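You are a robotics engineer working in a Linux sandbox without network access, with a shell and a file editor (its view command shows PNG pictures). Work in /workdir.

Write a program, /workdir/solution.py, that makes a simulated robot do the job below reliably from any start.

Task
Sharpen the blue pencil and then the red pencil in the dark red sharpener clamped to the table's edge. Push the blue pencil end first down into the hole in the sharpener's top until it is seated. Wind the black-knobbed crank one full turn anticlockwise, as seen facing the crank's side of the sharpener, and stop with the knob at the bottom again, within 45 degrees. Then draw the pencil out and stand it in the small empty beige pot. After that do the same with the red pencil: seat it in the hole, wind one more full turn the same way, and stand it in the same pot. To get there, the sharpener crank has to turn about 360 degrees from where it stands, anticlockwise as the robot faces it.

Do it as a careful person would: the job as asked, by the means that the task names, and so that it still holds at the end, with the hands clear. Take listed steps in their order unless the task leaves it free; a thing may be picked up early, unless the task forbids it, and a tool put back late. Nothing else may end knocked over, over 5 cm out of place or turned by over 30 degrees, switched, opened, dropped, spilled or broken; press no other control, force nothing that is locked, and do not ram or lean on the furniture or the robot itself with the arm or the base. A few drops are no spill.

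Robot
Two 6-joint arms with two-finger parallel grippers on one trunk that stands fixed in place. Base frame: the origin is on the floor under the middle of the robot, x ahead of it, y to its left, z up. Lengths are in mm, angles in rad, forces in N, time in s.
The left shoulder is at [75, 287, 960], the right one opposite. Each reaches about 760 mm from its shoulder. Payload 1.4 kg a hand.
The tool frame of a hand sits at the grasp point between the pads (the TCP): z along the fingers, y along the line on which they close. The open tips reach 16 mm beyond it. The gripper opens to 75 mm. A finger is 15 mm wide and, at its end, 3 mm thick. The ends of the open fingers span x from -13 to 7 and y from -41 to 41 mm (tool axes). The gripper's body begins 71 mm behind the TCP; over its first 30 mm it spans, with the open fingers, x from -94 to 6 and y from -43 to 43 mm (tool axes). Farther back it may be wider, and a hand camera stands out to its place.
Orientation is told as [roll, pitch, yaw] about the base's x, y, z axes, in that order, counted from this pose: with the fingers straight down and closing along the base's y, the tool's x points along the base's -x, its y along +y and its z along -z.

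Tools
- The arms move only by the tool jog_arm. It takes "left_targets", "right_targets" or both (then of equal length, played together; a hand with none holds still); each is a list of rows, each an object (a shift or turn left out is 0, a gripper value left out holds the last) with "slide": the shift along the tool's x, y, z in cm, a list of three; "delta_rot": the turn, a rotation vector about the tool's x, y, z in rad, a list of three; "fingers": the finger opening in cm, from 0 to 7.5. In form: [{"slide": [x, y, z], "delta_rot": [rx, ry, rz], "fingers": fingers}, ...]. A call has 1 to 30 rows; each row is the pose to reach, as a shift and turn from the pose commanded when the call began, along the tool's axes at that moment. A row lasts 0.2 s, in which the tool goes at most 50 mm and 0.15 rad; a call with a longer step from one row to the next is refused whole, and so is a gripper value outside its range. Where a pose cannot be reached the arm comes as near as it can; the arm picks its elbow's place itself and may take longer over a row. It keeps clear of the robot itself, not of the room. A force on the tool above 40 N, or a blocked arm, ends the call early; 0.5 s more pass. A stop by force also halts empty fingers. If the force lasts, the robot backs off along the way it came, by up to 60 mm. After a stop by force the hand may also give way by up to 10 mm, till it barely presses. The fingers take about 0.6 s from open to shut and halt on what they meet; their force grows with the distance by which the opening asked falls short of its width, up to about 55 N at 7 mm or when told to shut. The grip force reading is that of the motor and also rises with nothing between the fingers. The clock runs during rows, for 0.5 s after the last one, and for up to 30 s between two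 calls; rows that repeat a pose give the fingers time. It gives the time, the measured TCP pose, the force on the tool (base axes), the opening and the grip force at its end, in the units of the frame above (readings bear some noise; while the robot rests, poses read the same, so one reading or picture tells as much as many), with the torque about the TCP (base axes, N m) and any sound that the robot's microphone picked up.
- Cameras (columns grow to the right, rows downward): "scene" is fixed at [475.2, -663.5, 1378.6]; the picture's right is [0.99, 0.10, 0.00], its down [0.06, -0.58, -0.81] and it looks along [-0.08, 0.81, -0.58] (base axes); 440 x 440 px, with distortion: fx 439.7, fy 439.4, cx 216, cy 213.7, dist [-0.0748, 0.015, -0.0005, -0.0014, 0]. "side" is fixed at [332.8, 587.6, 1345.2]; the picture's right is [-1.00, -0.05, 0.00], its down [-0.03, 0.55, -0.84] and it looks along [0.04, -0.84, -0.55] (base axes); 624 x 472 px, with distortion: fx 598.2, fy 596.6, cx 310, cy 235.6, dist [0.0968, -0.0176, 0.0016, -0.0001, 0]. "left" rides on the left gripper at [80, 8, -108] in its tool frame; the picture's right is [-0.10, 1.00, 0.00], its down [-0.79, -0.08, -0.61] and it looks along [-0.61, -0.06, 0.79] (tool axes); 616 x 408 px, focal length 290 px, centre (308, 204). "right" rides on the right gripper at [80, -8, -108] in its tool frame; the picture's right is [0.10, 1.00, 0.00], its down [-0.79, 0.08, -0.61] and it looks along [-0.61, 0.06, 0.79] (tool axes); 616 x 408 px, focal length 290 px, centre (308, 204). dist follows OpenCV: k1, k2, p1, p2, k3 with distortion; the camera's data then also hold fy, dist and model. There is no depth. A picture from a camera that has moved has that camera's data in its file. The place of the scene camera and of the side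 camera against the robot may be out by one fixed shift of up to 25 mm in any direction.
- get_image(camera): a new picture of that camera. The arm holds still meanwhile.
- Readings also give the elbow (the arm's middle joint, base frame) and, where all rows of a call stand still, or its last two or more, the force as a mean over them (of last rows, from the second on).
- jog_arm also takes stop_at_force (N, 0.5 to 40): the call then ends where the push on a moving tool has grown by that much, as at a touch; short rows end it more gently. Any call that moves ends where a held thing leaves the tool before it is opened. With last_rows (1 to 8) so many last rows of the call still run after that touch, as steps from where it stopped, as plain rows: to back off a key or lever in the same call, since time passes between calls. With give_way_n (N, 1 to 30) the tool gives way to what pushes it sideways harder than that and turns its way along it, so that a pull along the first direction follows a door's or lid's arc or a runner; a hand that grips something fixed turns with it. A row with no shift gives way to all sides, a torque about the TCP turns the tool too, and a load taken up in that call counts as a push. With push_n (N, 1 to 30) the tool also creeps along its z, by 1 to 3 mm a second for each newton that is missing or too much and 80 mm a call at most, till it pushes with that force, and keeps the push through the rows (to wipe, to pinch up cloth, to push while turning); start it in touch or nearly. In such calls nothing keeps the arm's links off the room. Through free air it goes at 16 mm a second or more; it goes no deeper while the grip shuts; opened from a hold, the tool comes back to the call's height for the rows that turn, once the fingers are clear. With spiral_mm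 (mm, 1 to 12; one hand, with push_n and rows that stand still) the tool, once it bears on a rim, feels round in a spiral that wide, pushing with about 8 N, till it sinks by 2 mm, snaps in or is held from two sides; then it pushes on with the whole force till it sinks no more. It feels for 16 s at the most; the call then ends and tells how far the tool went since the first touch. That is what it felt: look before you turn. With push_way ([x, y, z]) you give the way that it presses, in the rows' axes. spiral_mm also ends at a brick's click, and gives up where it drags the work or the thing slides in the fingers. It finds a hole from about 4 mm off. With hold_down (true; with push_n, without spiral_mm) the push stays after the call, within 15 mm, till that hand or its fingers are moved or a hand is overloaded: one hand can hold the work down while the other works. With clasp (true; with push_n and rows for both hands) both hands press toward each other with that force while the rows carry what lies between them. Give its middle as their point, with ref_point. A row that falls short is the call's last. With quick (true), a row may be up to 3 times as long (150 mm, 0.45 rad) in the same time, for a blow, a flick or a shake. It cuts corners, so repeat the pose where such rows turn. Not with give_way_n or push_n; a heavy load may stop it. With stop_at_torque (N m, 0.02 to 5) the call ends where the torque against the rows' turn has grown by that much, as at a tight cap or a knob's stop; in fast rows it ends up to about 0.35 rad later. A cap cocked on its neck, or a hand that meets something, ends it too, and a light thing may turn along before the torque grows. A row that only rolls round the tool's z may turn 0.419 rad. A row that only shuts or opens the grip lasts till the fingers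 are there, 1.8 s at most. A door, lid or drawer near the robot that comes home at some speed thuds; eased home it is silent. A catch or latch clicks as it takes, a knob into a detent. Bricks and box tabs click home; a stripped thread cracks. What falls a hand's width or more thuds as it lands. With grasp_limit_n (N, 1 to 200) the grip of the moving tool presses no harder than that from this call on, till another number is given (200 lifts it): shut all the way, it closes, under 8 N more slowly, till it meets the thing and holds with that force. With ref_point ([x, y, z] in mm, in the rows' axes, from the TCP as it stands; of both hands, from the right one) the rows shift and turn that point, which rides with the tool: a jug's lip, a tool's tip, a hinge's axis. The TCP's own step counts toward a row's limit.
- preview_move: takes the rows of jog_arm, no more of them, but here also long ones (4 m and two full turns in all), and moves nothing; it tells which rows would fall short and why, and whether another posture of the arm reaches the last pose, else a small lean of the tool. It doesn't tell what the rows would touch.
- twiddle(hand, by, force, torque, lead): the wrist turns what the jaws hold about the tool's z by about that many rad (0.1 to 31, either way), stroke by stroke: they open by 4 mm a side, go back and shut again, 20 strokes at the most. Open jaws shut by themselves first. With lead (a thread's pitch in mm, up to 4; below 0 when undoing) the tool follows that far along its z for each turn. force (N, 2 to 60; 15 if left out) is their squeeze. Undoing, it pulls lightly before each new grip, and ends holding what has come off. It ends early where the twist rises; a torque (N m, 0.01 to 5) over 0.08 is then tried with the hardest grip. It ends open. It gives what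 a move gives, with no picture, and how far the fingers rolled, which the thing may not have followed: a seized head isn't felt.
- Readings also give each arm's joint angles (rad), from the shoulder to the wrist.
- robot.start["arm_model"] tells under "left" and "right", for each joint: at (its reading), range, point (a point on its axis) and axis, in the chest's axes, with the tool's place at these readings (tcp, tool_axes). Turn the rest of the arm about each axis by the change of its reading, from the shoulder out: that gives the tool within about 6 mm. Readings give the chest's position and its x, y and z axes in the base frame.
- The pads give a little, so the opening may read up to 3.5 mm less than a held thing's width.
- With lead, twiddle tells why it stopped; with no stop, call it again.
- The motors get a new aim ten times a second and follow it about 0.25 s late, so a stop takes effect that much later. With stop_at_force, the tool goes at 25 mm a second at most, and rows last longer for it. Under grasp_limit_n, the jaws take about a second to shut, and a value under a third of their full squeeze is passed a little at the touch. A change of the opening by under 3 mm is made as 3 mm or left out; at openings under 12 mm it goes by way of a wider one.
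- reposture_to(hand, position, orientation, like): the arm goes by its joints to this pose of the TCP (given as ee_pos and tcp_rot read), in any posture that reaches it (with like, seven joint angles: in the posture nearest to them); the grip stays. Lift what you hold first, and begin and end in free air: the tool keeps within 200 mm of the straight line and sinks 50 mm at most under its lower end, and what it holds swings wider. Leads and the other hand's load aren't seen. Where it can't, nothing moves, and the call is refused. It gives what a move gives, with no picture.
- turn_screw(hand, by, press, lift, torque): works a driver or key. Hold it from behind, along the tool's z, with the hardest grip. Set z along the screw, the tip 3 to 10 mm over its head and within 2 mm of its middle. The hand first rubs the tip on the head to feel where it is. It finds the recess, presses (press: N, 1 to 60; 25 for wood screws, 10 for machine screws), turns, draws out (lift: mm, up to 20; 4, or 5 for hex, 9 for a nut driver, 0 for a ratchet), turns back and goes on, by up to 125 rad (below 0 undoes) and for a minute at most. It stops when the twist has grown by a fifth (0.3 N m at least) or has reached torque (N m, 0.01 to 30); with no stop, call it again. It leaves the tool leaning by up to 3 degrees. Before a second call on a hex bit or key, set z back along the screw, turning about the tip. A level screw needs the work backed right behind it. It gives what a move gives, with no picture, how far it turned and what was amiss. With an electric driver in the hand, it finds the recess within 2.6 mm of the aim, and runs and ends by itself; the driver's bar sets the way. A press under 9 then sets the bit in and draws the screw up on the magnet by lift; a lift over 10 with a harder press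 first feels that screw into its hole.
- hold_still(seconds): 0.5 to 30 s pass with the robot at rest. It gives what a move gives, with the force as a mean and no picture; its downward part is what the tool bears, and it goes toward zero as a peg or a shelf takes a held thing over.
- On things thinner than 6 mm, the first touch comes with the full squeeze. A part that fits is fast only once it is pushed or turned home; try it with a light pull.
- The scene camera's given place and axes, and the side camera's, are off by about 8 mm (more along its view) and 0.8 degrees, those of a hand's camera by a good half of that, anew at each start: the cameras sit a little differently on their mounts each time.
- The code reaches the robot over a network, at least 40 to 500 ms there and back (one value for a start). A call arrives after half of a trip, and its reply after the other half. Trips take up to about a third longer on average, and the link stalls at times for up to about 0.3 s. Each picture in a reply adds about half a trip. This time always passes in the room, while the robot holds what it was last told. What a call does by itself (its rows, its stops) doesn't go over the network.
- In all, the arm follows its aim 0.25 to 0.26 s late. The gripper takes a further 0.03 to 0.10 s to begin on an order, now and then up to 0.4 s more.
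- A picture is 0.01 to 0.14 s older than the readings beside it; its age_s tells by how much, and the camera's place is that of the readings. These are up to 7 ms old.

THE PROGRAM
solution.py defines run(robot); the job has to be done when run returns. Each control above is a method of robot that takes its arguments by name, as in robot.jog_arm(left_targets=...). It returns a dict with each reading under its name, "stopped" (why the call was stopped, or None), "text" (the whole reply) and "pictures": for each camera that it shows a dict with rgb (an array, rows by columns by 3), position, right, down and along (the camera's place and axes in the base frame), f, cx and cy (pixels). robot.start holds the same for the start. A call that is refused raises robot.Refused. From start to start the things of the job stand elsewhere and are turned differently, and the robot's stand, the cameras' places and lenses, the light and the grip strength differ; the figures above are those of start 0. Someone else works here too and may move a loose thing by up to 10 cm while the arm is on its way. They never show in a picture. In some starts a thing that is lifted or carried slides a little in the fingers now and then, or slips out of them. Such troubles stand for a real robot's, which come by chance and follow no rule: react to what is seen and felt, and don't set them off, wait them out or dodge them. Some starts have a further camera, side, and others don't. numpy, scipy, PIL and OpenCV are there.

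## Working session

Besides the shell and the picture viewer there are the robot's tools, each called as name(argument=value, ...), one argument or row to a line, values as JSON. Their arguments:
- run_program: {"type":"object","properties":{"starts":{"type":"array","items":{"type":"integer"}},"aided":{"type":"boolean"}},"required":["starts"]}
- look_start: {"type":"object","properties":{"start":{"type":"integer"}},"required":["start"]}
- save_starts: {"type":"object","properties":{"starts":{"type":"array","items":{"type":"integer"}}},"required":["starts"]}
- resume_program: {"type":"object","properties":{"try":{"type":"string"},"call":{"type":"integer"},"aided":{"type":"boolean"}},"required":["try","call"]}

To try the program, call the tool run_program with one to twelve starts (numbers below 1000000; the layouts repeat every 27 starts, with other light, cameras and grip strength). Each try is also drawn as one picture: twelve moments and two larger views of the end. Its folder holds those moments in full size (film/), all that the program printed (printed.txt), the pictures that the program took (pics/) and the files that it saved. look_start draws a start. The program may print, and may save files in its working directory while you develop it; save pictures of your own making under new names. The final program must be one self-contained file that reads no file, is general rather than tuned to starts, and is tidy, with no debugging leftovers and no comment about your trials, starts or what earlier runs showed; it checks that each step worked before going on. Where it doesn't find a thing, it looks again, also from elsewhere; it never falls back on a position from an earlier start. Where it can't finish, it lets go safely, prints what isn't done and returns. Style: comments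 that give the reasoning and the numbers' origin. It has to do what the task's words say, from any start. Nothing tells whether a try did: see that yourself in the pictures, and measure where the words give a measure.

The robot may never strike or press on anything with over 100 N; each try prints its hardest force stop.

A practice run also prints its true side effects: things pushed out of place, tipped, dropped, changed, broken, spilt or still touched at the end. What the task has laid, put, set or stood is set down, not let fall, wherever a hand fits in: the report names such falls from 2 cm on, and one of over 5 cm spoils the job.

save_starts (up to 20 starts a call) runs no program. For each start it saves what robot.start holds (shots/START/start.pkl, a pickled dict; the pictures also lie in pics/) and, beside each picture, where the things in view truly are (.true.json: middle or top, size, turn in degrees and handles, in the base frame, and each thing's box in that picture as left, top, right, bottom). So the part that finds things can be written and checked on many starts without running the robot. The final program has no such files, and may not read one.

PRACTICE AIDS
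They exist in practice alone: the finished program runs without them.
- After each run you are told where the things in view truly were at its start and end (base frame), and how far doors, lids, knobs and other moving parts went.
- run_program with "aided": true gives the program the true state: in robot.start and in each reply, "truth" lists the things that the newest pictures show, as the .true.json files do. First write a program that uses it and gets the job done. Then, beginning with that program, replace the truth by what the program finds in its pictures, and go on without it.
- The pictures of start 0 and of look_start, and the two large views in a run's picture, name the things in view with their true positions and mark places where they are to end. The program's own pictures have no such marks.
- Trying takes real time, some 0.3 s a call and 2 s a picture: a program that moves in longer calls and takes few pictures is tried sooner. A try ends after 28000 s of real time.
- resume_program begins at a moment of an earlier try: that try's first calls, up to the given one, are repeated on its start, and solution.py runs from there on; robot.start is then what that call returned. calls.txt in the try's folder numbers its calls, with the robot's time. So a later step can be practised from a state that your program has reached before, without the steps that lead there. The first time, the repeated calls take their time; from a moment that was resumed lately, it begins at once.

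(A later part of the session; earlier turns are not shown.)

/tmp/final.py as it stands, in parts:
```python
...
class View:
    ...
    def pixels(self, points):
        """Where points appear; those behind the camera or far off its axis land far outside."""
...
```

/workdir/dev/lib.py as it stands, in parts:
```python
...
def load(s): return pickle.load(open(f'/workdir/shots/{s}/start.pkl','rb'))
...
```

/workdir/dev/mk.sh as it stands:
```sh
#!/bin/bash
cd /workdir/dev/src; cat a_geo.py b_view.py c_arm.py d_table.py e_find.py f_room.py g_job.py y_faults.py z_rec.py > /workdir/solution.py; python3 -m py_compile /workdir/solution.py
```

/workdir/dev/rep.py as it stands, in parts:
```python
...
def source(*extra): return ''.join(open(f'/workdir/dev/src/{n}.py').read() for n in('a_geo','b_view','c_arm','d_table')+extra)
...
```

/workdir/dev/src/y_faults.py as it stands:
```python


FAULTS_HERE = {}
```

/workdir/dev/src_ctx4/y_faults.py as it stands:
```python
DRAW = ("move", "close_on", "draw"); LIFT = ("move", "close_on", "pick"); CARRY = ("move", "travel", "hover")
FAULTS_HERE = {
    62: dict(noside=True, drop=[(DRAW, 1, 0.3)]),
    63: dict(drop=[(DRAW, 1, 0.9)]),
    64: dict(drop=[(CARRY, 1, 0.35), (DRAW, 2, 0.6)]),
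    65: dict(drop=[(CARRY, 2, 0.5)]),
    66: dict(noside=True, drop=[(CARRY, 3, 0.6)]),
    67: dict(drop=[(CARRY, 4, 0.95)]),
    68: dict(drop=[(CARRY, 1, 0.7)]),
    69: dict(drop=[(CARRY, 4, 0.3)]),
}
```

```bash
cd /workdir/runs; ls 019_start326 019_start326/film; ls 019_start326/pics | tr '\n' ' ' | cut -c1-900; echo; head -c 1500 019_start326/calls.txt; echo; cat 019_start326/printed.txt
```

```text
019_start326:
calls.txt
film
film.png
pics
printed.txt
solution.py

019_start326/film:
00_0s.png
01_54s.png
02_84s.png
03_109s.png
04_152s.png
05_214s.png
06_252s.png
07_307s.png
08_371s.png
09_439s.png
10_481s.png
11_498s.png
000_left.json 000_left.png 000_right.json 000_right.png 000_scene.json 000_scene.png 000_side.json 000_side.png 003_left.json 003_left.png 004_right.json 004_right.png 008_left.json 008_left.png 009_right.json 009_right.png 013_left.json 013_left.png 014_right.json 014_right.png 015_scene.json 015_scene.png 016_side.json 016_side.png 018_left.json 018_left.png 019_right.json 019_right.png 020_scene.json 020_scene.png 021_side.json 021_side.png 031_right.json 031_right.png 034_right.json 034_right.png 035_scene.json 035_scene.png 036_side.json 036_side.png 040_right.json 040_right.png 041_scene.json 041_scene.png 042_side.json 042_side.png 045_right.json 045_right.png 046_scene.json 046_scene.png 047_side.json 047_side.png 060_right.json 060_right.png 063_right.json 063_right.png 064_scene.json 064_scene.png 065_side.json 065_side.png 069_right.json 069_right.png 070_scene.json 070_scene.

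1 1.8 s jog_arm
2 3.7 s jog_arm
3 3.9 s get_image
4 4.0 s get_image
5 6.3 s jog_arm
6 8.1 s jog_arm
7 8.2 s get_image
8 8.4 s get_image
9 29.9 s jog_arm
10 33.4 s jog_arm
11 33.5 s get_image
12 34.9 s get_image
13 36.7 s get_image
14 36.8 s get_image
15 38.5 s jog_arm
16 38.6 s get_image
17 39.8 s get_image
18 41.6 s get_image
19 41.7 s get_image
20 42.7 s jog_arm
21 43.7 s jog_arm
22 44.8 s jog_arm
23 45.8 s jog_arm
24 47.8 s jog_arm
25 54.4 s jog_arm
26 57.5 s jog_arm
27 57.7 s get_image
28 61.1 s jog_arm
29 61.2 s get_image
30 62.7 s get_image
31 62.8 s get_image
32 64.6 s jog_arm
33 65.7 s jog_arm
34 66.7 s jog_arm
35 66.8 s get_image
36 68.1 s get_image
37 68.2 s get_image
38 69.1 s jog_arm
39 69.9 s jog_arm
40 70.0 s get_image
41 71.6 s get_image
42 71.8 s get_image
43 72.7 s jog_arm
44 73.5 s jog_arm
45 74.3 s jog_arm
46 75.3 s jog_arm
47 76.5 s jog_arm
48 78.2 s jog_arm
49 80.4 s jog_arm
50 84.1 s jog_arm
51 85.2 s jog_arm
52 87.9 s jog_arm
53 88.0 s get_image
54 91.2 s jog_arm
55 91.3 s get_image
56 92.9 s get_image
57 93.1 s get_image
58 94.5 s jog_arm
59 96.1 s jog_arm
60 97.1 s jog_arm
61 97.2 s get_image
62 98.7 s get_image
63 98.8 s get_image
64 99.8 s jog_arm
65 100.6 s jog_arm
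66 100.7 s get_image
67 101.7 s get_image
68 101.8 s get_image
69 102.8 s jog_arm
70 103.6 s jog_arm
71 104.5 s jog_arm
72 105.5 s jog_arm
73 106.6 s jog_arm
74 107.6 s jog_arm
75 107.7 s get_image
76 109.0 s get_image
77 109.2 s get_image
78 110.3 s jog_arm
79 111.3 s jog_arm
80 112.3 s
Trying again: the pencil did not go down freely.
The blue pencil is sharpened and stands in the pot.
The red pencil is sharpened and stands in the pot.
```

View /workdir/runs/019_start326/film.png

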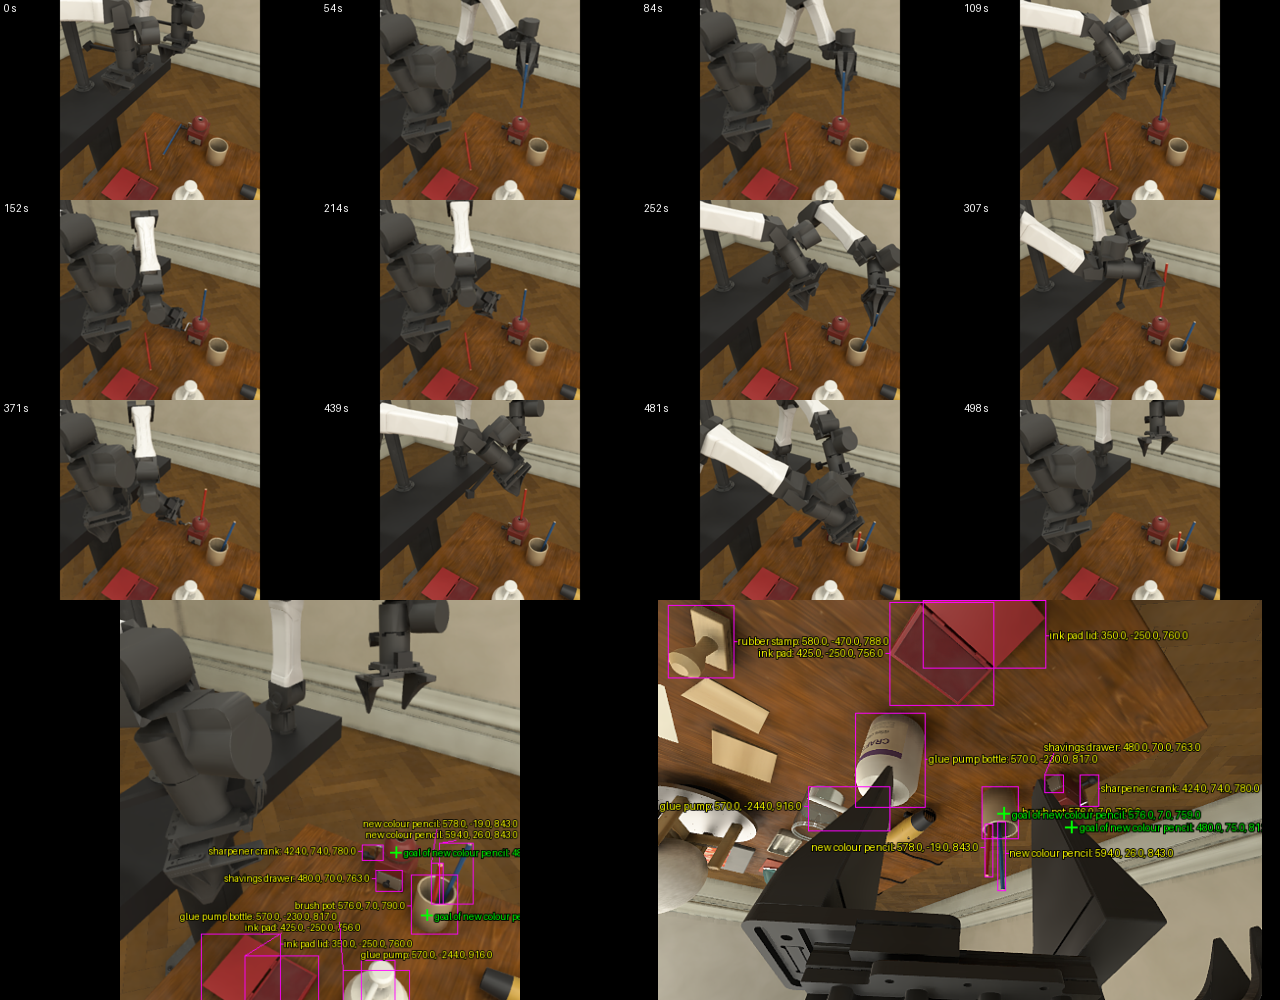

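```bash
cd /workdir/dev; ./mk.sh
```

```text
(no output)
```

run_program(
  starts=[326],
  aided=true,
)

```text
start 326: the program ran to its end; ended at 452 s after 341 calls; force stops 0; side effects: none; picture: runs/020_start326/film.png
truly, at the start (base frame, mm): new colour pencil middle [399.0, 16.0, 753.0], turned -146.0 degrees; sharpener hole top [480.0, 75.0, 812.0], turned -180.0 degrees; sharpener crank middle [424.0, 75.0, 780.0], turned to 0.0 degrees (shut -7200.0, open 7200.0); brush pot middle [576.0, 7.0, 790.0], turned -122.0 degrees; new colour pencil middle [344.0, -83.0, 753.0], turned -59.0 degrees; ink pad lid middle [350.0, -250.0, 760.0], turned to 180.0 degrees (shut 0.0, open 180.0); shavings drawer middle [480.0, 70.0, 763.0], slid to 0.0 (shut 0.0, open 50.0); ink pad middle [425.0, -250.0, 756.0], turned -180.0 degrees; glue pump middle [570.0, -244.0, 916.0], slid to -0.0 (shut 0.0, open 13.0); glue pump bottle middle [570.0, -230.0, 817.0], turned 0.0 degrees
truly, at the end (base frame, mm): new colour pencil middle [595.0, -12.0, 843.0], turned -48.0 degrees; sharpener hole top [480.0, 75.0, 812.0], turned -180.0 degrees; sharpener crank middle [424.0, 74.0, 780.0], turned to 721.2 degrees (shut -7200.0, open 7200.0); brush pot middle [576.0, 7.0, 790.0], turned -122.0 degrees; new colour pencil middle [577.0, 34.0, 843.0], turned 37.0 degrees; glue pump middle [570.0, -244.0, 916.0], slid to -0.0 (shut 0.0, open 13.0); ink pad lid middle [350.0, -250.0, 760.0], turned to 180.0 degrees (shut 0.0, open 180.0); ink pad middle [425.0, -250.0, 756.0], turned -180.0 degrees; glue pump bottle middle [570.0, -230.0, 817.0], turned 0.0 degrees; sponge middle [370.0, -450.0, 766.0]; shavings drawer middle [480.0, 70.0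, 763.0], slid to 0.0 (shut 0.0, open 50.0); rubber stamp middle [580.0, -470.0, 788.0], turned -170.0 degrees
truly, parts that move: sharpener crank turns from -7200 (shut) to 7200 (open) degrees: 0 at the start, 0 to 721.2 on the way, 721.2 at the end; ink pad lid turns from 0 (shut) to 180 (open) degrees: 180 at the start, 180 to 180 on the way, 180 at the end; shavings drawer slides from 0 (shut) to 50 (open) mm: 0 at the start, 0 to 0 on the way, 0 at the end; glue pump slides from 0 (shut) to 13 (open) mm: -0 at the start, -0 to -0 on the way, -0 at the end; dryer switch slides from 0 (shut) to 9 (open) mm: 0 at the start, 0 to 0 on the way, 0 at the end
The blue pencil is sharpened and stands in the pot.
The red pencil is sharpened and stands in the pot.
```

```bash
cd /workdir/dev; cp final_v1.py /workdir/solution.py; sed -n 1,75p ../runs/020_start326/notes.txt | grep -v "shown\|votes" | cut -c1-175
```

```text
0 cwd /workdir/runs/020_start326
8    pencil blue -0.50 {scene0:[0.3 -0.1] right1:[0.4 0.2] left2:[-0.2 -0.2] side3:[0.1 0.2] left4:[-0.6 -0.3] right5:[0.2 0.0] left6:[-0.1 0.2]}
8    pencil red -0.50 {scene0:[-0.1 -0.1] right1:[0.0 0.0] left2:[0.0 0.0] side3:[0.2 0.1] left4:[0.1 0.1] left6:[-0.1 -0.1]}
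8 survey 749.8 [488.7 78.0 849.8] [-65.0 -1.0 -78.0] [585.3 10.5 829.0] {blue:[[401.3 106.3 752.9] [414.8 -68.2 752.9]] red:[[297.4 -14.2 753.4] [410.6 -147.7 753.5]]}
8 plan left True 1.21 [[112.0 0.0 12.9] [-63.0 0.0 13.0]]
8 plan right True 0.32 [[142.5 0.0 69.3] [-21.9 0.0 9.5]]
8 travel right tries 0 lack 0.00 ends 118.3 87.0 length 219.0
9 travel left tries 0 lack 0.00 ends 67.3 35.3 length 317.5
14 pot [0.8 0.0 0.0]
14    pencil blue 2.50 {left0:[0.0 0.0]}
14 relook 20 [-0.0 -2.5 -0.0 0.2 -2.5 -0.0] [1.4 3.7 -65.1]
19 pot [-0.8 0.0 0.0]
19    pencil blue 0.50 {left0:[0.0 0.0]}
19 relook 8 [-0.0 -0.5 -0.0 0.1 -0.5 -0.0] [3.1 1.6 -19.8]
21 down [-0.2 0.0 2.1] [-1.6 3.8 1.1]
22 down [-0.1 -0.1 1.3] [-4.8 6.3 3.3]
23 grip 6.6 56.6 [113.2 -2.1 15.5 -61.8 -1.8 13.1]
24 leave 1.00 [[488.7 78.0 811.8] [0.0 0.0 1.0] -60.0]
24 travel left tries 3 lack 0.00 ends 22.8 51.2 length 549.3
25 watch right 50.0 50.0 1.00 70
25 travel right tries 0 lack 0.00 ends 91.8 52.7 length 263.5
27 watch right -5.0 10.0 1.00 55
27 travel right tries 0 lack 0.00 ends 56.7 35.2 length 165.9
31    pencil blue -3.5 {right0:[0.1 0.6] right1:[-0.2 -0.6] scene2:[0.2 0.6] side3:[0.3 -0.0]}
31 held [3.5 -6.3 -1.7 3.5 -6.8 -0.8] tip [483.2 76.8 905.2] top [-1.0 -2.0 175.0]
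31    est-truth [0.0 -0.2 -1.1] tilt 179 z [907.0 1082.0]
33    down 26 [0.2 -0.3 0.1] lag 4.3 [0.7 -1.0 3.7] 6.5
34    down 20 [-0.7 -0.0 -0.1] lag 4.3 [-0.1 -0.7 2.8] 6.5
37    pencil blue 0.50 {right0:[-0.0 -0.2] scene1:[0.2 0.7] side2:[0.0 -0.2]}
37 held [-0.5 -0.2 -0.0 -0.5 0.0 0.6] tip [487.9 77.9 870.3] top [-0.3 -0.3 175.0]
37    est-truth [1.0 -0.2 -1.1] tilt 180 z [872.0 1047.0]
38    down 15 [0.2 -0.3 -1.1] lag 3.3 [0.5 -1.2 1.5] 6.5
39    down 11 [0.4 -0.4 1.0] lag 4.4 [0.3 -1.0 1.7] 6.5
42    pencil blue -0.50 {right0:[-0.0 -0.3] scene1:[0.2 0.6] side2:[0.0 -0.2]}
42 held [0.5 0.0 -0.3 0.5 -0.0 -0.2] tip [488.9 77.9 861.4] top [-0.1 -0.4 175.0]
42    est-truth [0.2 -0.3 -2.0] tilt 180 z [864.0 1039.0]
43    down 7 [-0.4 0.3 -0.0] lag 4.4 [0.2 -0.9 2.3] 6.5
44    down 3 [0.0 0.1 -0.8] lag 3.6 [-0.6 -0.6 2.4] 6.5
45    down -1 [0.5 0.1 0.1] lag 3.7 [0.2 -1.4 2.9] 6.5
46    down -6 [0.8 -0.1 -0.7] lag 3.1 [-0.3 -0.1 2.2] 6.5
47    down -14 [-0.5 0.3 1.0] lag 4.2 [-0.2 -1.6 2.9] 6.5
48    down -22 [0.5 0.2 -0.3] lag 4.0 [0.5 0.0 2.7] 6.5
51    pencil blue -0.50 {right0:[-0.0 -0.2] scene1:[0.2 0.6] side2:[0.1 -0.2]}
51 held [0.5 0.6 -0.0 0.5 0.9 -0.2] tip [489.8 78.5 827.0] top [0.3 -0.2 175.0]
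51    est-truth [0.2 0.4 -3.3] tilt 180 z [830.0 1005.0]
52    down -30 [0.5 -0.1 -0.4] lag 3.7 [-0.9 -0.5 3.0] 6.5
53    down -38.0 [0.4 -0.0 -0.2] lag 3.6 [-0.3 0.0 0.6] 6.5
54    down -44.0 [0.9 0.6 2.4] lag 6.0 [1.2 0.3 4.0] 6.5
55    down -44.0 [1.3 0.1 2.4] lag 8.3 [0.8 0.0 3.1] 6.5
62    pencil blue -0.50 {right1:[-0.0 0.1] scene2:[-0.1 0.3] side3:[0.3 0.2]}
62    pencil blue -0.50 {right1:[-0.0 0.1] scene2:[-0.1 0.3] side3:[0.3 0.2]}
62 standing [1.4 -0.0 -39.0] [1.4 0.1] [1.5 0.3 136.0]
62    est-truth [0.5 -0.9 -0.5] tilt 180 z [812.0 987.0]
62 wind left -25 0.55
62 travel right tries 0 lack 0.00 ends 80.4 86.8 length 343.1
63 travel left tries 1 lack 0.00 ends 50.8 44.6 length 409.9
67 knob -0.82 [0.0 0.5 1.0] 35.0 0.00
70    grip 15.1 [-2.5 -0.1 8.5]
71    stroke 60.1 60.3 15.1 [-2.7 0.3 0.4 -0.0 -0.0 0.0] [-0.4 -2.1 2.2] [1.2 0.2 0.7]
```

```bash
cd /workdir/dev; cat > look326.py <<'EOF'
import json,cv2,numpy as np
from rep import source
G={}; exec(source(),G)
tiles=[]
for run,names in (('019_start326',['034_right','040_right','045_right','047_side','046_scene']),('019_start326',['063_right','069_right','074_right','076_side','075_scene'])):
    row=[]
    for n in names:
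        p=f'/workdir/runs/{run}/pics/{n}'
        try: d=json.load(open(p+'.json'))
        except Exception: row.append(np.zeros((300,240,3),np.uint8)); continue
        im=cv2.imread(p+'.png'); d['rgb']=im[...,::-1]
        v=G['View'](n,d); u=v.pixels(np.array([[480,75,858.]]))[0]
        s=v.focal[0]/np.linalg.norm(v.eye-[480,75,858]); k=2.6/s
        M=np.array([[k,0,120-k*u[0]],[0,k,150-k*u[1]]])
        t=cv2.warpAffine(im,M,(240,300),flags=cv2.INTER_CUBIC); cv2.putText(t,n,(3,14),0,0.5,(0,255,0)); row.append(t)
    tiles.append(np.hstack(row))
cv2.imwrite('v.png',np.vstack(tiles))
EOF
python3 look326.py; ls ../runs/019_start326/pics | grep png | sed -n 28,42p | tr '\n' ' '
```

```text
063_right.png 064_scene.png 065_side.png 069_right.png 070_scene.png 071_side.png 074_right.png 075_scene.png 076_side.png 084_right.png 085_scene.png 086_side.png 095_left.png 096_right.png 097_scene.png 
```

View /workdir/dev/v.png

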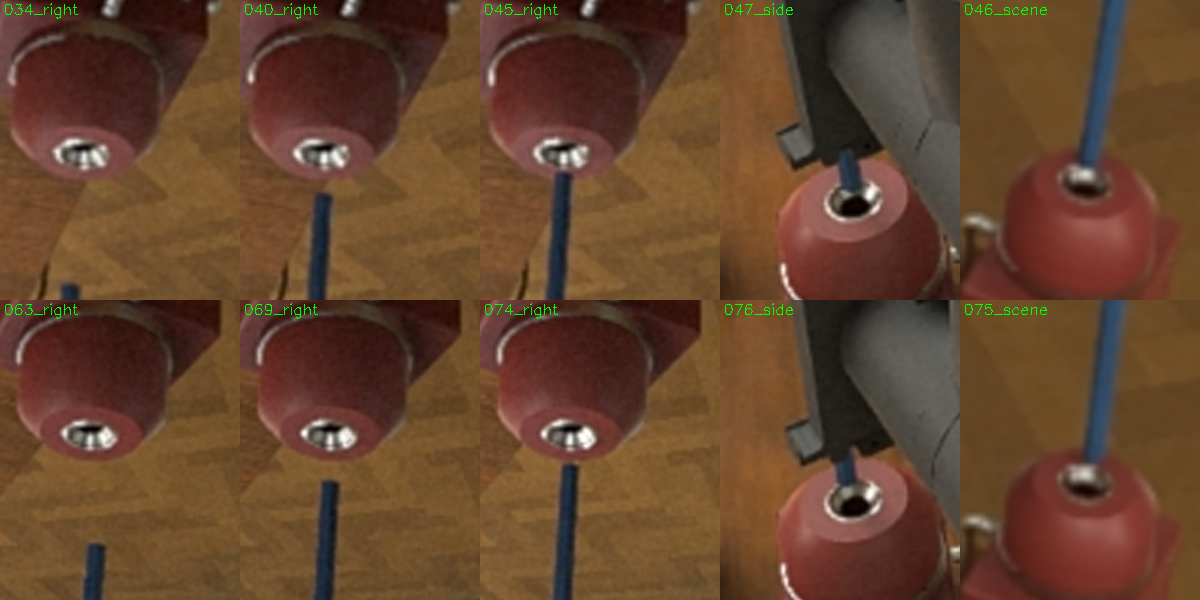

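```bash
cat > /workdir/solution.py <<'EOF'
def run(robot):
    s = robot.start
    print({k: s[k] for k in ("left_ee_pos", "left_tcp_rot", "left_wrist_force", "left_grip_width", "stopped")})
    for cam in ("right", "scene"):
        r = robot.get_image(camera=cam)
    for x in r["truth"]:
        if "pencil" in x["name"] and x["centre"][2] > 800: print({k: x.get(k) for k in ("centre", "tilt", "foot_top_z")})
EOF
```

```text
(no output)
```

resume_program(
  try="019_start326",
  call=48,
  aided=true,
)

```text
start 326: the program ran to its end; ended at 79 s after 2 calls; force stops 0; side effects: new pencil is still touched; picture: runs/021_start326/film.png
truly, at the start (base frame, mm): new colour pencil middle [399.0, 16.0, 753.0], turned -146.0 degrees; sharpener hole top [480.0, 75.0, 812.0], turned -180.0 degrees; sharpener crank middle [424.0, 75.0, 780.0], turned to 0.0 degrees (shut -7200.0, open 7200.0); brush pot middle [576.0, 7.0, 790.0], turned -122.0 degrees; new colour pencil middle [344.0, -83.0, 753.0], turned -59.0 degrees; ink pad lid middle [350.0, -250.0, 760.0], turned to 180.0 degrees (shut 0.0, open 180.0); shavings drawer middle [480.0, 70.0, 763.0], slid to 0.0 (shut 0.0, open 50.0); ink pad middle [425.0, -250.0, 756.0], turned -180.0 degrees; glue pump middle [570.0, -244.0, 916.0], slid to -0.0 (shut 0.0, open 13.0); glue pump bottle middle [570.0, -230.0, 817.0], turned 0.0 degrees
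truly, at the end (base frame, mm): new colour pencil middle [477.0, 74.0, 937.0], turned -72.0 degrees; sharpener hole top [480.0, 75.0, 812.0], turned -180.0 degrees; sharpener crank middle [424.0, 75.0, 780.0], turned to 0.0 degrees (shut -7200.0, open 7200.0); brush pot middle [576.0, 7.0, 790.0], turned -122.0 degrees; new colour pencil middle [344.0, -83.0, 753.0], turned -59.0 degrees; shavings drawer middle [480.0, 70.0, 763.0], slid to 0.0 (shut 0.0, open 50.0); glue pump middle [570.0, -244.0, 916.0], slid to -0.0 (shut 0.0, open 13.0); glue pump bottle middle [570.0, -230.0, 817.0], turned 0.0 degrees; ink pad lid middle [350.0, -250.0, 760.0], turned to 180.0 degrees (shut 0.0, open 180.0); ink pad middle [425.0, -250.0, 756.0], turned -180.0 degrees; craft dryer middle [780.0, -80.0, 777.0], turned -180.0 degrees
truly, parts that move: sharpener crank turns from -7200 (shut) to 7200 (open) degrees: 0 at the start, 0 to 0 on the way, 0 at the end; ink pad lid turns from 0 (shut) to 180 (open) degrees: 180 at the start, 180 to 180 on the way, 180 at the end; shavings drawer slides from 0 (shut) to 50 (open) mm: 0 at the start, 0 to 0 on the way, 0 at the end; glue pump slides from 0 (shut) to 13 (open) mm: -0 at the start, -0 to -0 on the way, -0 at the end
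{'left_ee_pos': [475.6, 86.5, 960.7], 'left_tcp_rot': [2.318, -1.492, 2.7], 'left_wrist_force': [-1.8, 1.6, 9.0], 'left_grip_width': 6.5, 'stopped': None}
{'centre': [477.0, 74.0, 937.0], 'tilt': 173, 'foot_top_z': [849.0, 1024.0]}
```

```bash
cd /workdir; ls -a runs/019_start326 | head; ls -d runs/02*; cp solution.py dev/probe.py; cp dev/final_v1.py solution.py
```

```text
.
..
calls.txt
film
film.png
pics
printed.txt
solution.py
runs/020_start326
runs/021_start326
```

```bash
cat > /workdir/solution.py <<'EOF'
def run(robot):
    s = robot.start
    print(s["text"][:900] if False else {k: s[k] for k in ("left_ee_pos", "left_tcp_rot", "left_wrist_force", "left_joint angles") if k in s})
    for cam in ("right", "scene"):
        r = robot.get_image(camera=cam)
    for x in r["truth"]:
        if "pencil" in x["name"] and x["centre"][2] > 800: print({k: x.get(k) for k in ("centre", "tilt", "foot_top_z")})
EOF
```

```text
(no output)
```

resume_program(
  try="019_start326",
  call=39,
  aided=true,
)

```text
start 326: the program ran to its end; ended at 70 s after 2 calls; force stops 0; side effects: new pencil is still touched; picture: runs/022_start326/film.png
truly, at the start (base frame, mm): new colour pencil middle [399.0, 16.0, 753.0], turned -146.0 degrees; sharpener hole top [480.0, 75.0, 812.0], turned -180.0 degrees; sharpener crank middle [424.0, 75.0, 780.0], turned to 0.0 degrees (shut -7200.0, open 7200.0); brush pot middle [576.0, 7.0, 790.0], turned -122.0 degrees; new colour pencil middle [344.0, -83.0, 753.0], turned -59.0 degrees; ink pad lid middle [350.0, -250.0, 760.0], turned to 180.0 degrees (shut 0.0, open 180.0); shavings drawer middle [480.0, 70.0, 763.0], slid to 0.0 (shut 0.0, open 50.0); ink pad middle [425.0, -250.0, 756.0],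 turned -180.0 degrees; glue pump middle [570.0, -244.0, 916.0], slid to -0.0 (shut 0.0, open 13.0); glue pump bottle middle [570.0, -230.0, 817.0], turned 0.0 degrees
truly, at the end (base frame, mm): new colour pencil middle [480.0, 75.0, 947.0], turned -71.0 degrees; sharpener hole top [480.0, 75.0, 812.0], turned -180.0 degrees; sharpener crank middle [424.0, 75.0, 780.0], turned to 0.0 degrees (shut -7200.0, open 7200.0); brush pot middle [576.0, 7.0, 790.0], turned -122.0 degrees; new colour pencil middle [344.0, -83.0, 753.0], turned -59.0 degrees; shavings drawer middle [480.0, 70.0, 763.0], slid to 0.0 (shut 0.0, open 50.0); glue pump middle [570.0, -244.0, 916.0], slid to -0.0 (shut 0.0, open 13.0); glue pump bottle middle [570.0, -230.0, 817.0], turned 0.0 degrees; ink pad lid middle [350.0, -250.0, 760.0], turned to 180.0 degrees (shut 0.0, open 180.0); ink pad middle [425.0, -250.0, 756.0], turned -180.0 degrees; craft dryer middle [780.0, -80.0, 777.0], turned -180.0 degrees
truly, parts that move: sharpener crank turns from -7200 (shut) to 7200 (open) degrees: 0 at the start, 0 to 0 on the way, 0 at the end; ink pad lid turns from 0 (shut) to 180 (open) degrees: 180 at the start, 180 to 180 on the way, 180 at the end; shavings drawer slides from 0 (shut) to 50 (open) mm: 0 at the start, 0 to 0 on the way, 0 at the end; glue pump slides from 0 (shut) to 13 (open) mm: -0 at the start, -0 to -0 on the way, -0 at the end
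{'left_ee_pos': [481.4, 87.6, 973.5], 'left_tcp_rot': [-1.304, -1.512, 0.064], 'left_wrist_force': [-4.9, 1.3, 2.5], 'left_joint angles': [0.148, 0.403, 0.0, 2.204, -1.004, 0.48, 0.026]}
{'centre': [480.0, 75.0, 947.0], 'tilt': 179, 'foot_top_z': [859.0, 1034.0]}
```

resume_program(
  try="019_start326",
  call=43,
  aided=true,
)

```text
start 326: the program ran to its end; ended at 73 s after 2 calls; force stops 0; side effects: new pencil is still touched; picture: runs/023_start326/film.png
truly, at the start (base frame, mm): new colour pencil middle [399.0, 16.0, 753.0], turned -146.0 degrees; sharpener hole top [480.0, 75.0, 812.0], turned -180.0 degrees; sharpener crank middle [424.0, 75.0, 780.0], turned to 0.0 degrees (shut -7200.0, open 7200.0); brush pot middle [576.0, 7.0, 790.0], turned -122.0 degrees; new colour pencil middle [344.0, -83.0, 753.0], turned -59.0 degrees; ink pad lid middle [350.0, -250.0, 760.0], turned to 180.0 degrees (shut 0.0, open 180.0); shavings drawer middle [480.0, 70.0, 763.0], slid to 0.0 (shut 0.0, open 50.0); ink pad middle [425.0, -250.0, 756.0], turned -180.0 degrees; glue pump middle [570.0, -244.0, 916.0], slid to -0.0 (shut 0.0, open 13.0); glue pump bottle middle [570.0, -230.0, 817.0], turned 0.0 degrees
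truly, at the end (base frame, mm): new colour pencil middle [480.0, 75.0, 945.0], turned -71.0 degrees; sharpener hole top [480.0, 75.0, 812.0], turned -180.0 degrees; sharpener crank middle [424.0, 75.0, 780.0], turned to 0.0 degrees (shut -7200.0, open 7200.0); brush pot middle [576.0, 7.0, 790.0], turned -122.0 degrees; new colour pencil middle [344.0, -83.0, 753.0], turned -59.0 degrees; shavings drawer middle [480.0, 70.0, 763.0], slid to 0.0 (shut 0.0, open 50.0); glue pump middle [570.0, -244.0, 916.0], slid to -0.0 (shut 0.0, open 13.0); glue pump bottle middle [570.0, -230.0, 817.0], turned 0.0 degrees; ink pad lid middle [350.0, -250.0, 760.0], turned to 180.0 degrees (shut 0.0, open 180.0); ink pad middle [425.0, -250.0, 756.0], turned -180.0 degrees; craft dryer middle [780.0, -80.0, 777.0], turned -180.0 degrees
truly, parts that move: sharpener crank turns from -7200 (shut) to 7200 (open) degrees: 0 at the start, 0 to 0 on the way, 0 at the end; ink pad lid turns from 0 (shut) to 180 (open) degrees: 180 at the start, 180 to 180 on the way, 180 at the end; shavings drawer slides from 0 (shut) to 50 (open) mm: 0 at the start, 0 to 0 on the way, 0 at the end; glue pump slides from 0 (shut) to 13 (open) mm: -0 at the start, -0 to -0 on the way, -0 at the end
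{'left_ee_pos': [481.8, 87.4, 971.4], 'left_tcp_rot': [-1.3, -1.512, 0.061], 'left_wrist_force': [-4.1, 1.7, 2.2], 'left_joint angles': [0.148, 0.41, 0.0, 2.204, -1.009, 0.48, 0.026]}
{'centre': [480.0, 75.0, 945.0], 'tilt': 179, 'foot_top_z': [857.0, 1033.0]}
```

resume_program(
  try="019_start326",
  call=44,
  aided=true,
)

```text
start 326: the program ran to its end; ended at 74 s after 2 calls; force stops 0; side effects: new pencil is still touched; picture: runs/024_start326/film.png
truly, at the start (base frame, mm): new colour pencil middle [399.0, 16.0, 753.0], turned -146.0 degrees; sharpener hole top [480.0, 75.0, 812.0], turned -180.0 degrees; sharpener crank middle [424.0, 75.0, 780.0], turned to 0.0 degrees (shut -7200.0, open 7200.0); brush pot middle [576.0, 7.0, 790.0], turned -122.0 degrees; new colour pencil middle [344.0, -83.0, 753.0], turned -59.0 degrees; ink pad lid middle [350.0, -250.0, 760.0], turned to 180.0 degrees (shut 0.0, open 180.0); shavings drawer middle [480.0, 70.0, 763.0], slid to 0.0 (shut 0.0, open 50.0); ink pad middle [425.0, -250.0, 756.0], turned -180.0 degrees; glue pump middle [570.0, -244.0, 916.0], slid to -0.0 (shut 0.0, open 13.0); glue pump bottle middle [570.0, -230.0, 817.0], turned 0.0 degrees
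truly, at the end (base frame, mm): new colour pencil middle [482.0, 75.0, 940.0], turned -71.0 degrees; sharpener hole top [480.0, 75.0, 812.0], turned -180.0 degrees; sharpener crank middle [424.0, 75.0, 780.0], turned to 0.0 degrees (shut -7200.0, open 7200.0); brush pot middle [576.0, 7.0, 790.0], turned -122.0 degrees; new colour pencil middle [344.0, -83.0, 753.0], turned -59.0 degrees; shavings drawer middle [480.0, 70.0, 763.0], slid to 0.0 (shut 0.0, open 50.0); glue pump middle [570.0, -244.0, 916.0], slid to -0.0 (shut 0.0, open 13.0); glue pump bottle middle [570.0, -230.0, 817.0], turned 0.0 degrees; ink pad lid middle [350.0, -250.0, 760.0], turned to 180.0 degrees (shut 0.0, open 180.0); craft dryer middle [780.0, -80.0, 777.0], turned -180.0 degrees; ink pad middle [425.0, -250.0, 756.0], turned -180.0 degrees
truly, parts that move: sharpener crank turns from -7200 (shut) to 7200 (open) degrees: 0 at the start, 0 to 0 on the way, 0 at the end; ink pad lid turns from 0 (shut) to 180 (open) degrees: 180 at the start, 180 to 180 on the way, 180 at the end; shavings drawer slides from 0 (shut) to 50 (open) mm: 0 at the start, 0 to 0 on the way, 0 at the end; glue pump slides from 0 (shut) to 13 (open) mm: -0 at the start, -0 to -0 on the way, -0 at the end
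{'left_ee_pos': [482.7, 86.8, 966.7], 'left_tcp_rot': [-1.304, -1.512, 0.063], 'left_wrist_force': [-3.6, 1.8, 1.7], 'left_joint angles': [0.15, 0.428, 0.0, 2.203, -1.026, 0.48, 0.028]}
{'centre': [482.0, 75.0, 940.0], 'tilt': 179, 'foot_top_z': [853.0, 1028.0]}
```

```bash
cd /workdir; cp dev/final_v1.py solution.py
```

```text
(no output)
```

```bash
cd /workdir/dev; python3 - <<'EOF'
import cv2,glob,numpy as np
fs=sorted(glob.glob('/workdir/runs/019_start217/pics/*_scene.png'))
print([f.split('/')[-1][:3] for f in fs])
sel=[fs[0]]+[f for f in fs if 165<int(f.split('/')[-1][:3])<240][:4]
row=[]
for f in sel:
    t=cv2.resize(cv2.imread(f)[200:400,100:300],(240,240)); cv2.putText(t,f.split('/')[-1][:3],(3,14),0,0.5,(0,255,0)); row.append(t)
cv2.imwrite('v.png',np.hstack(row))
EOF
cmp final_v1.py /workdir/solution.py && echo same
```

```text
['000', '015', '020', '035', '041', '046', '056', '068', '149', '163', '173', '186', '194', '202', '207', '212', '225', '231', '236', '245', '256', '331', '344', '354', '367', '374', '380']
same
```

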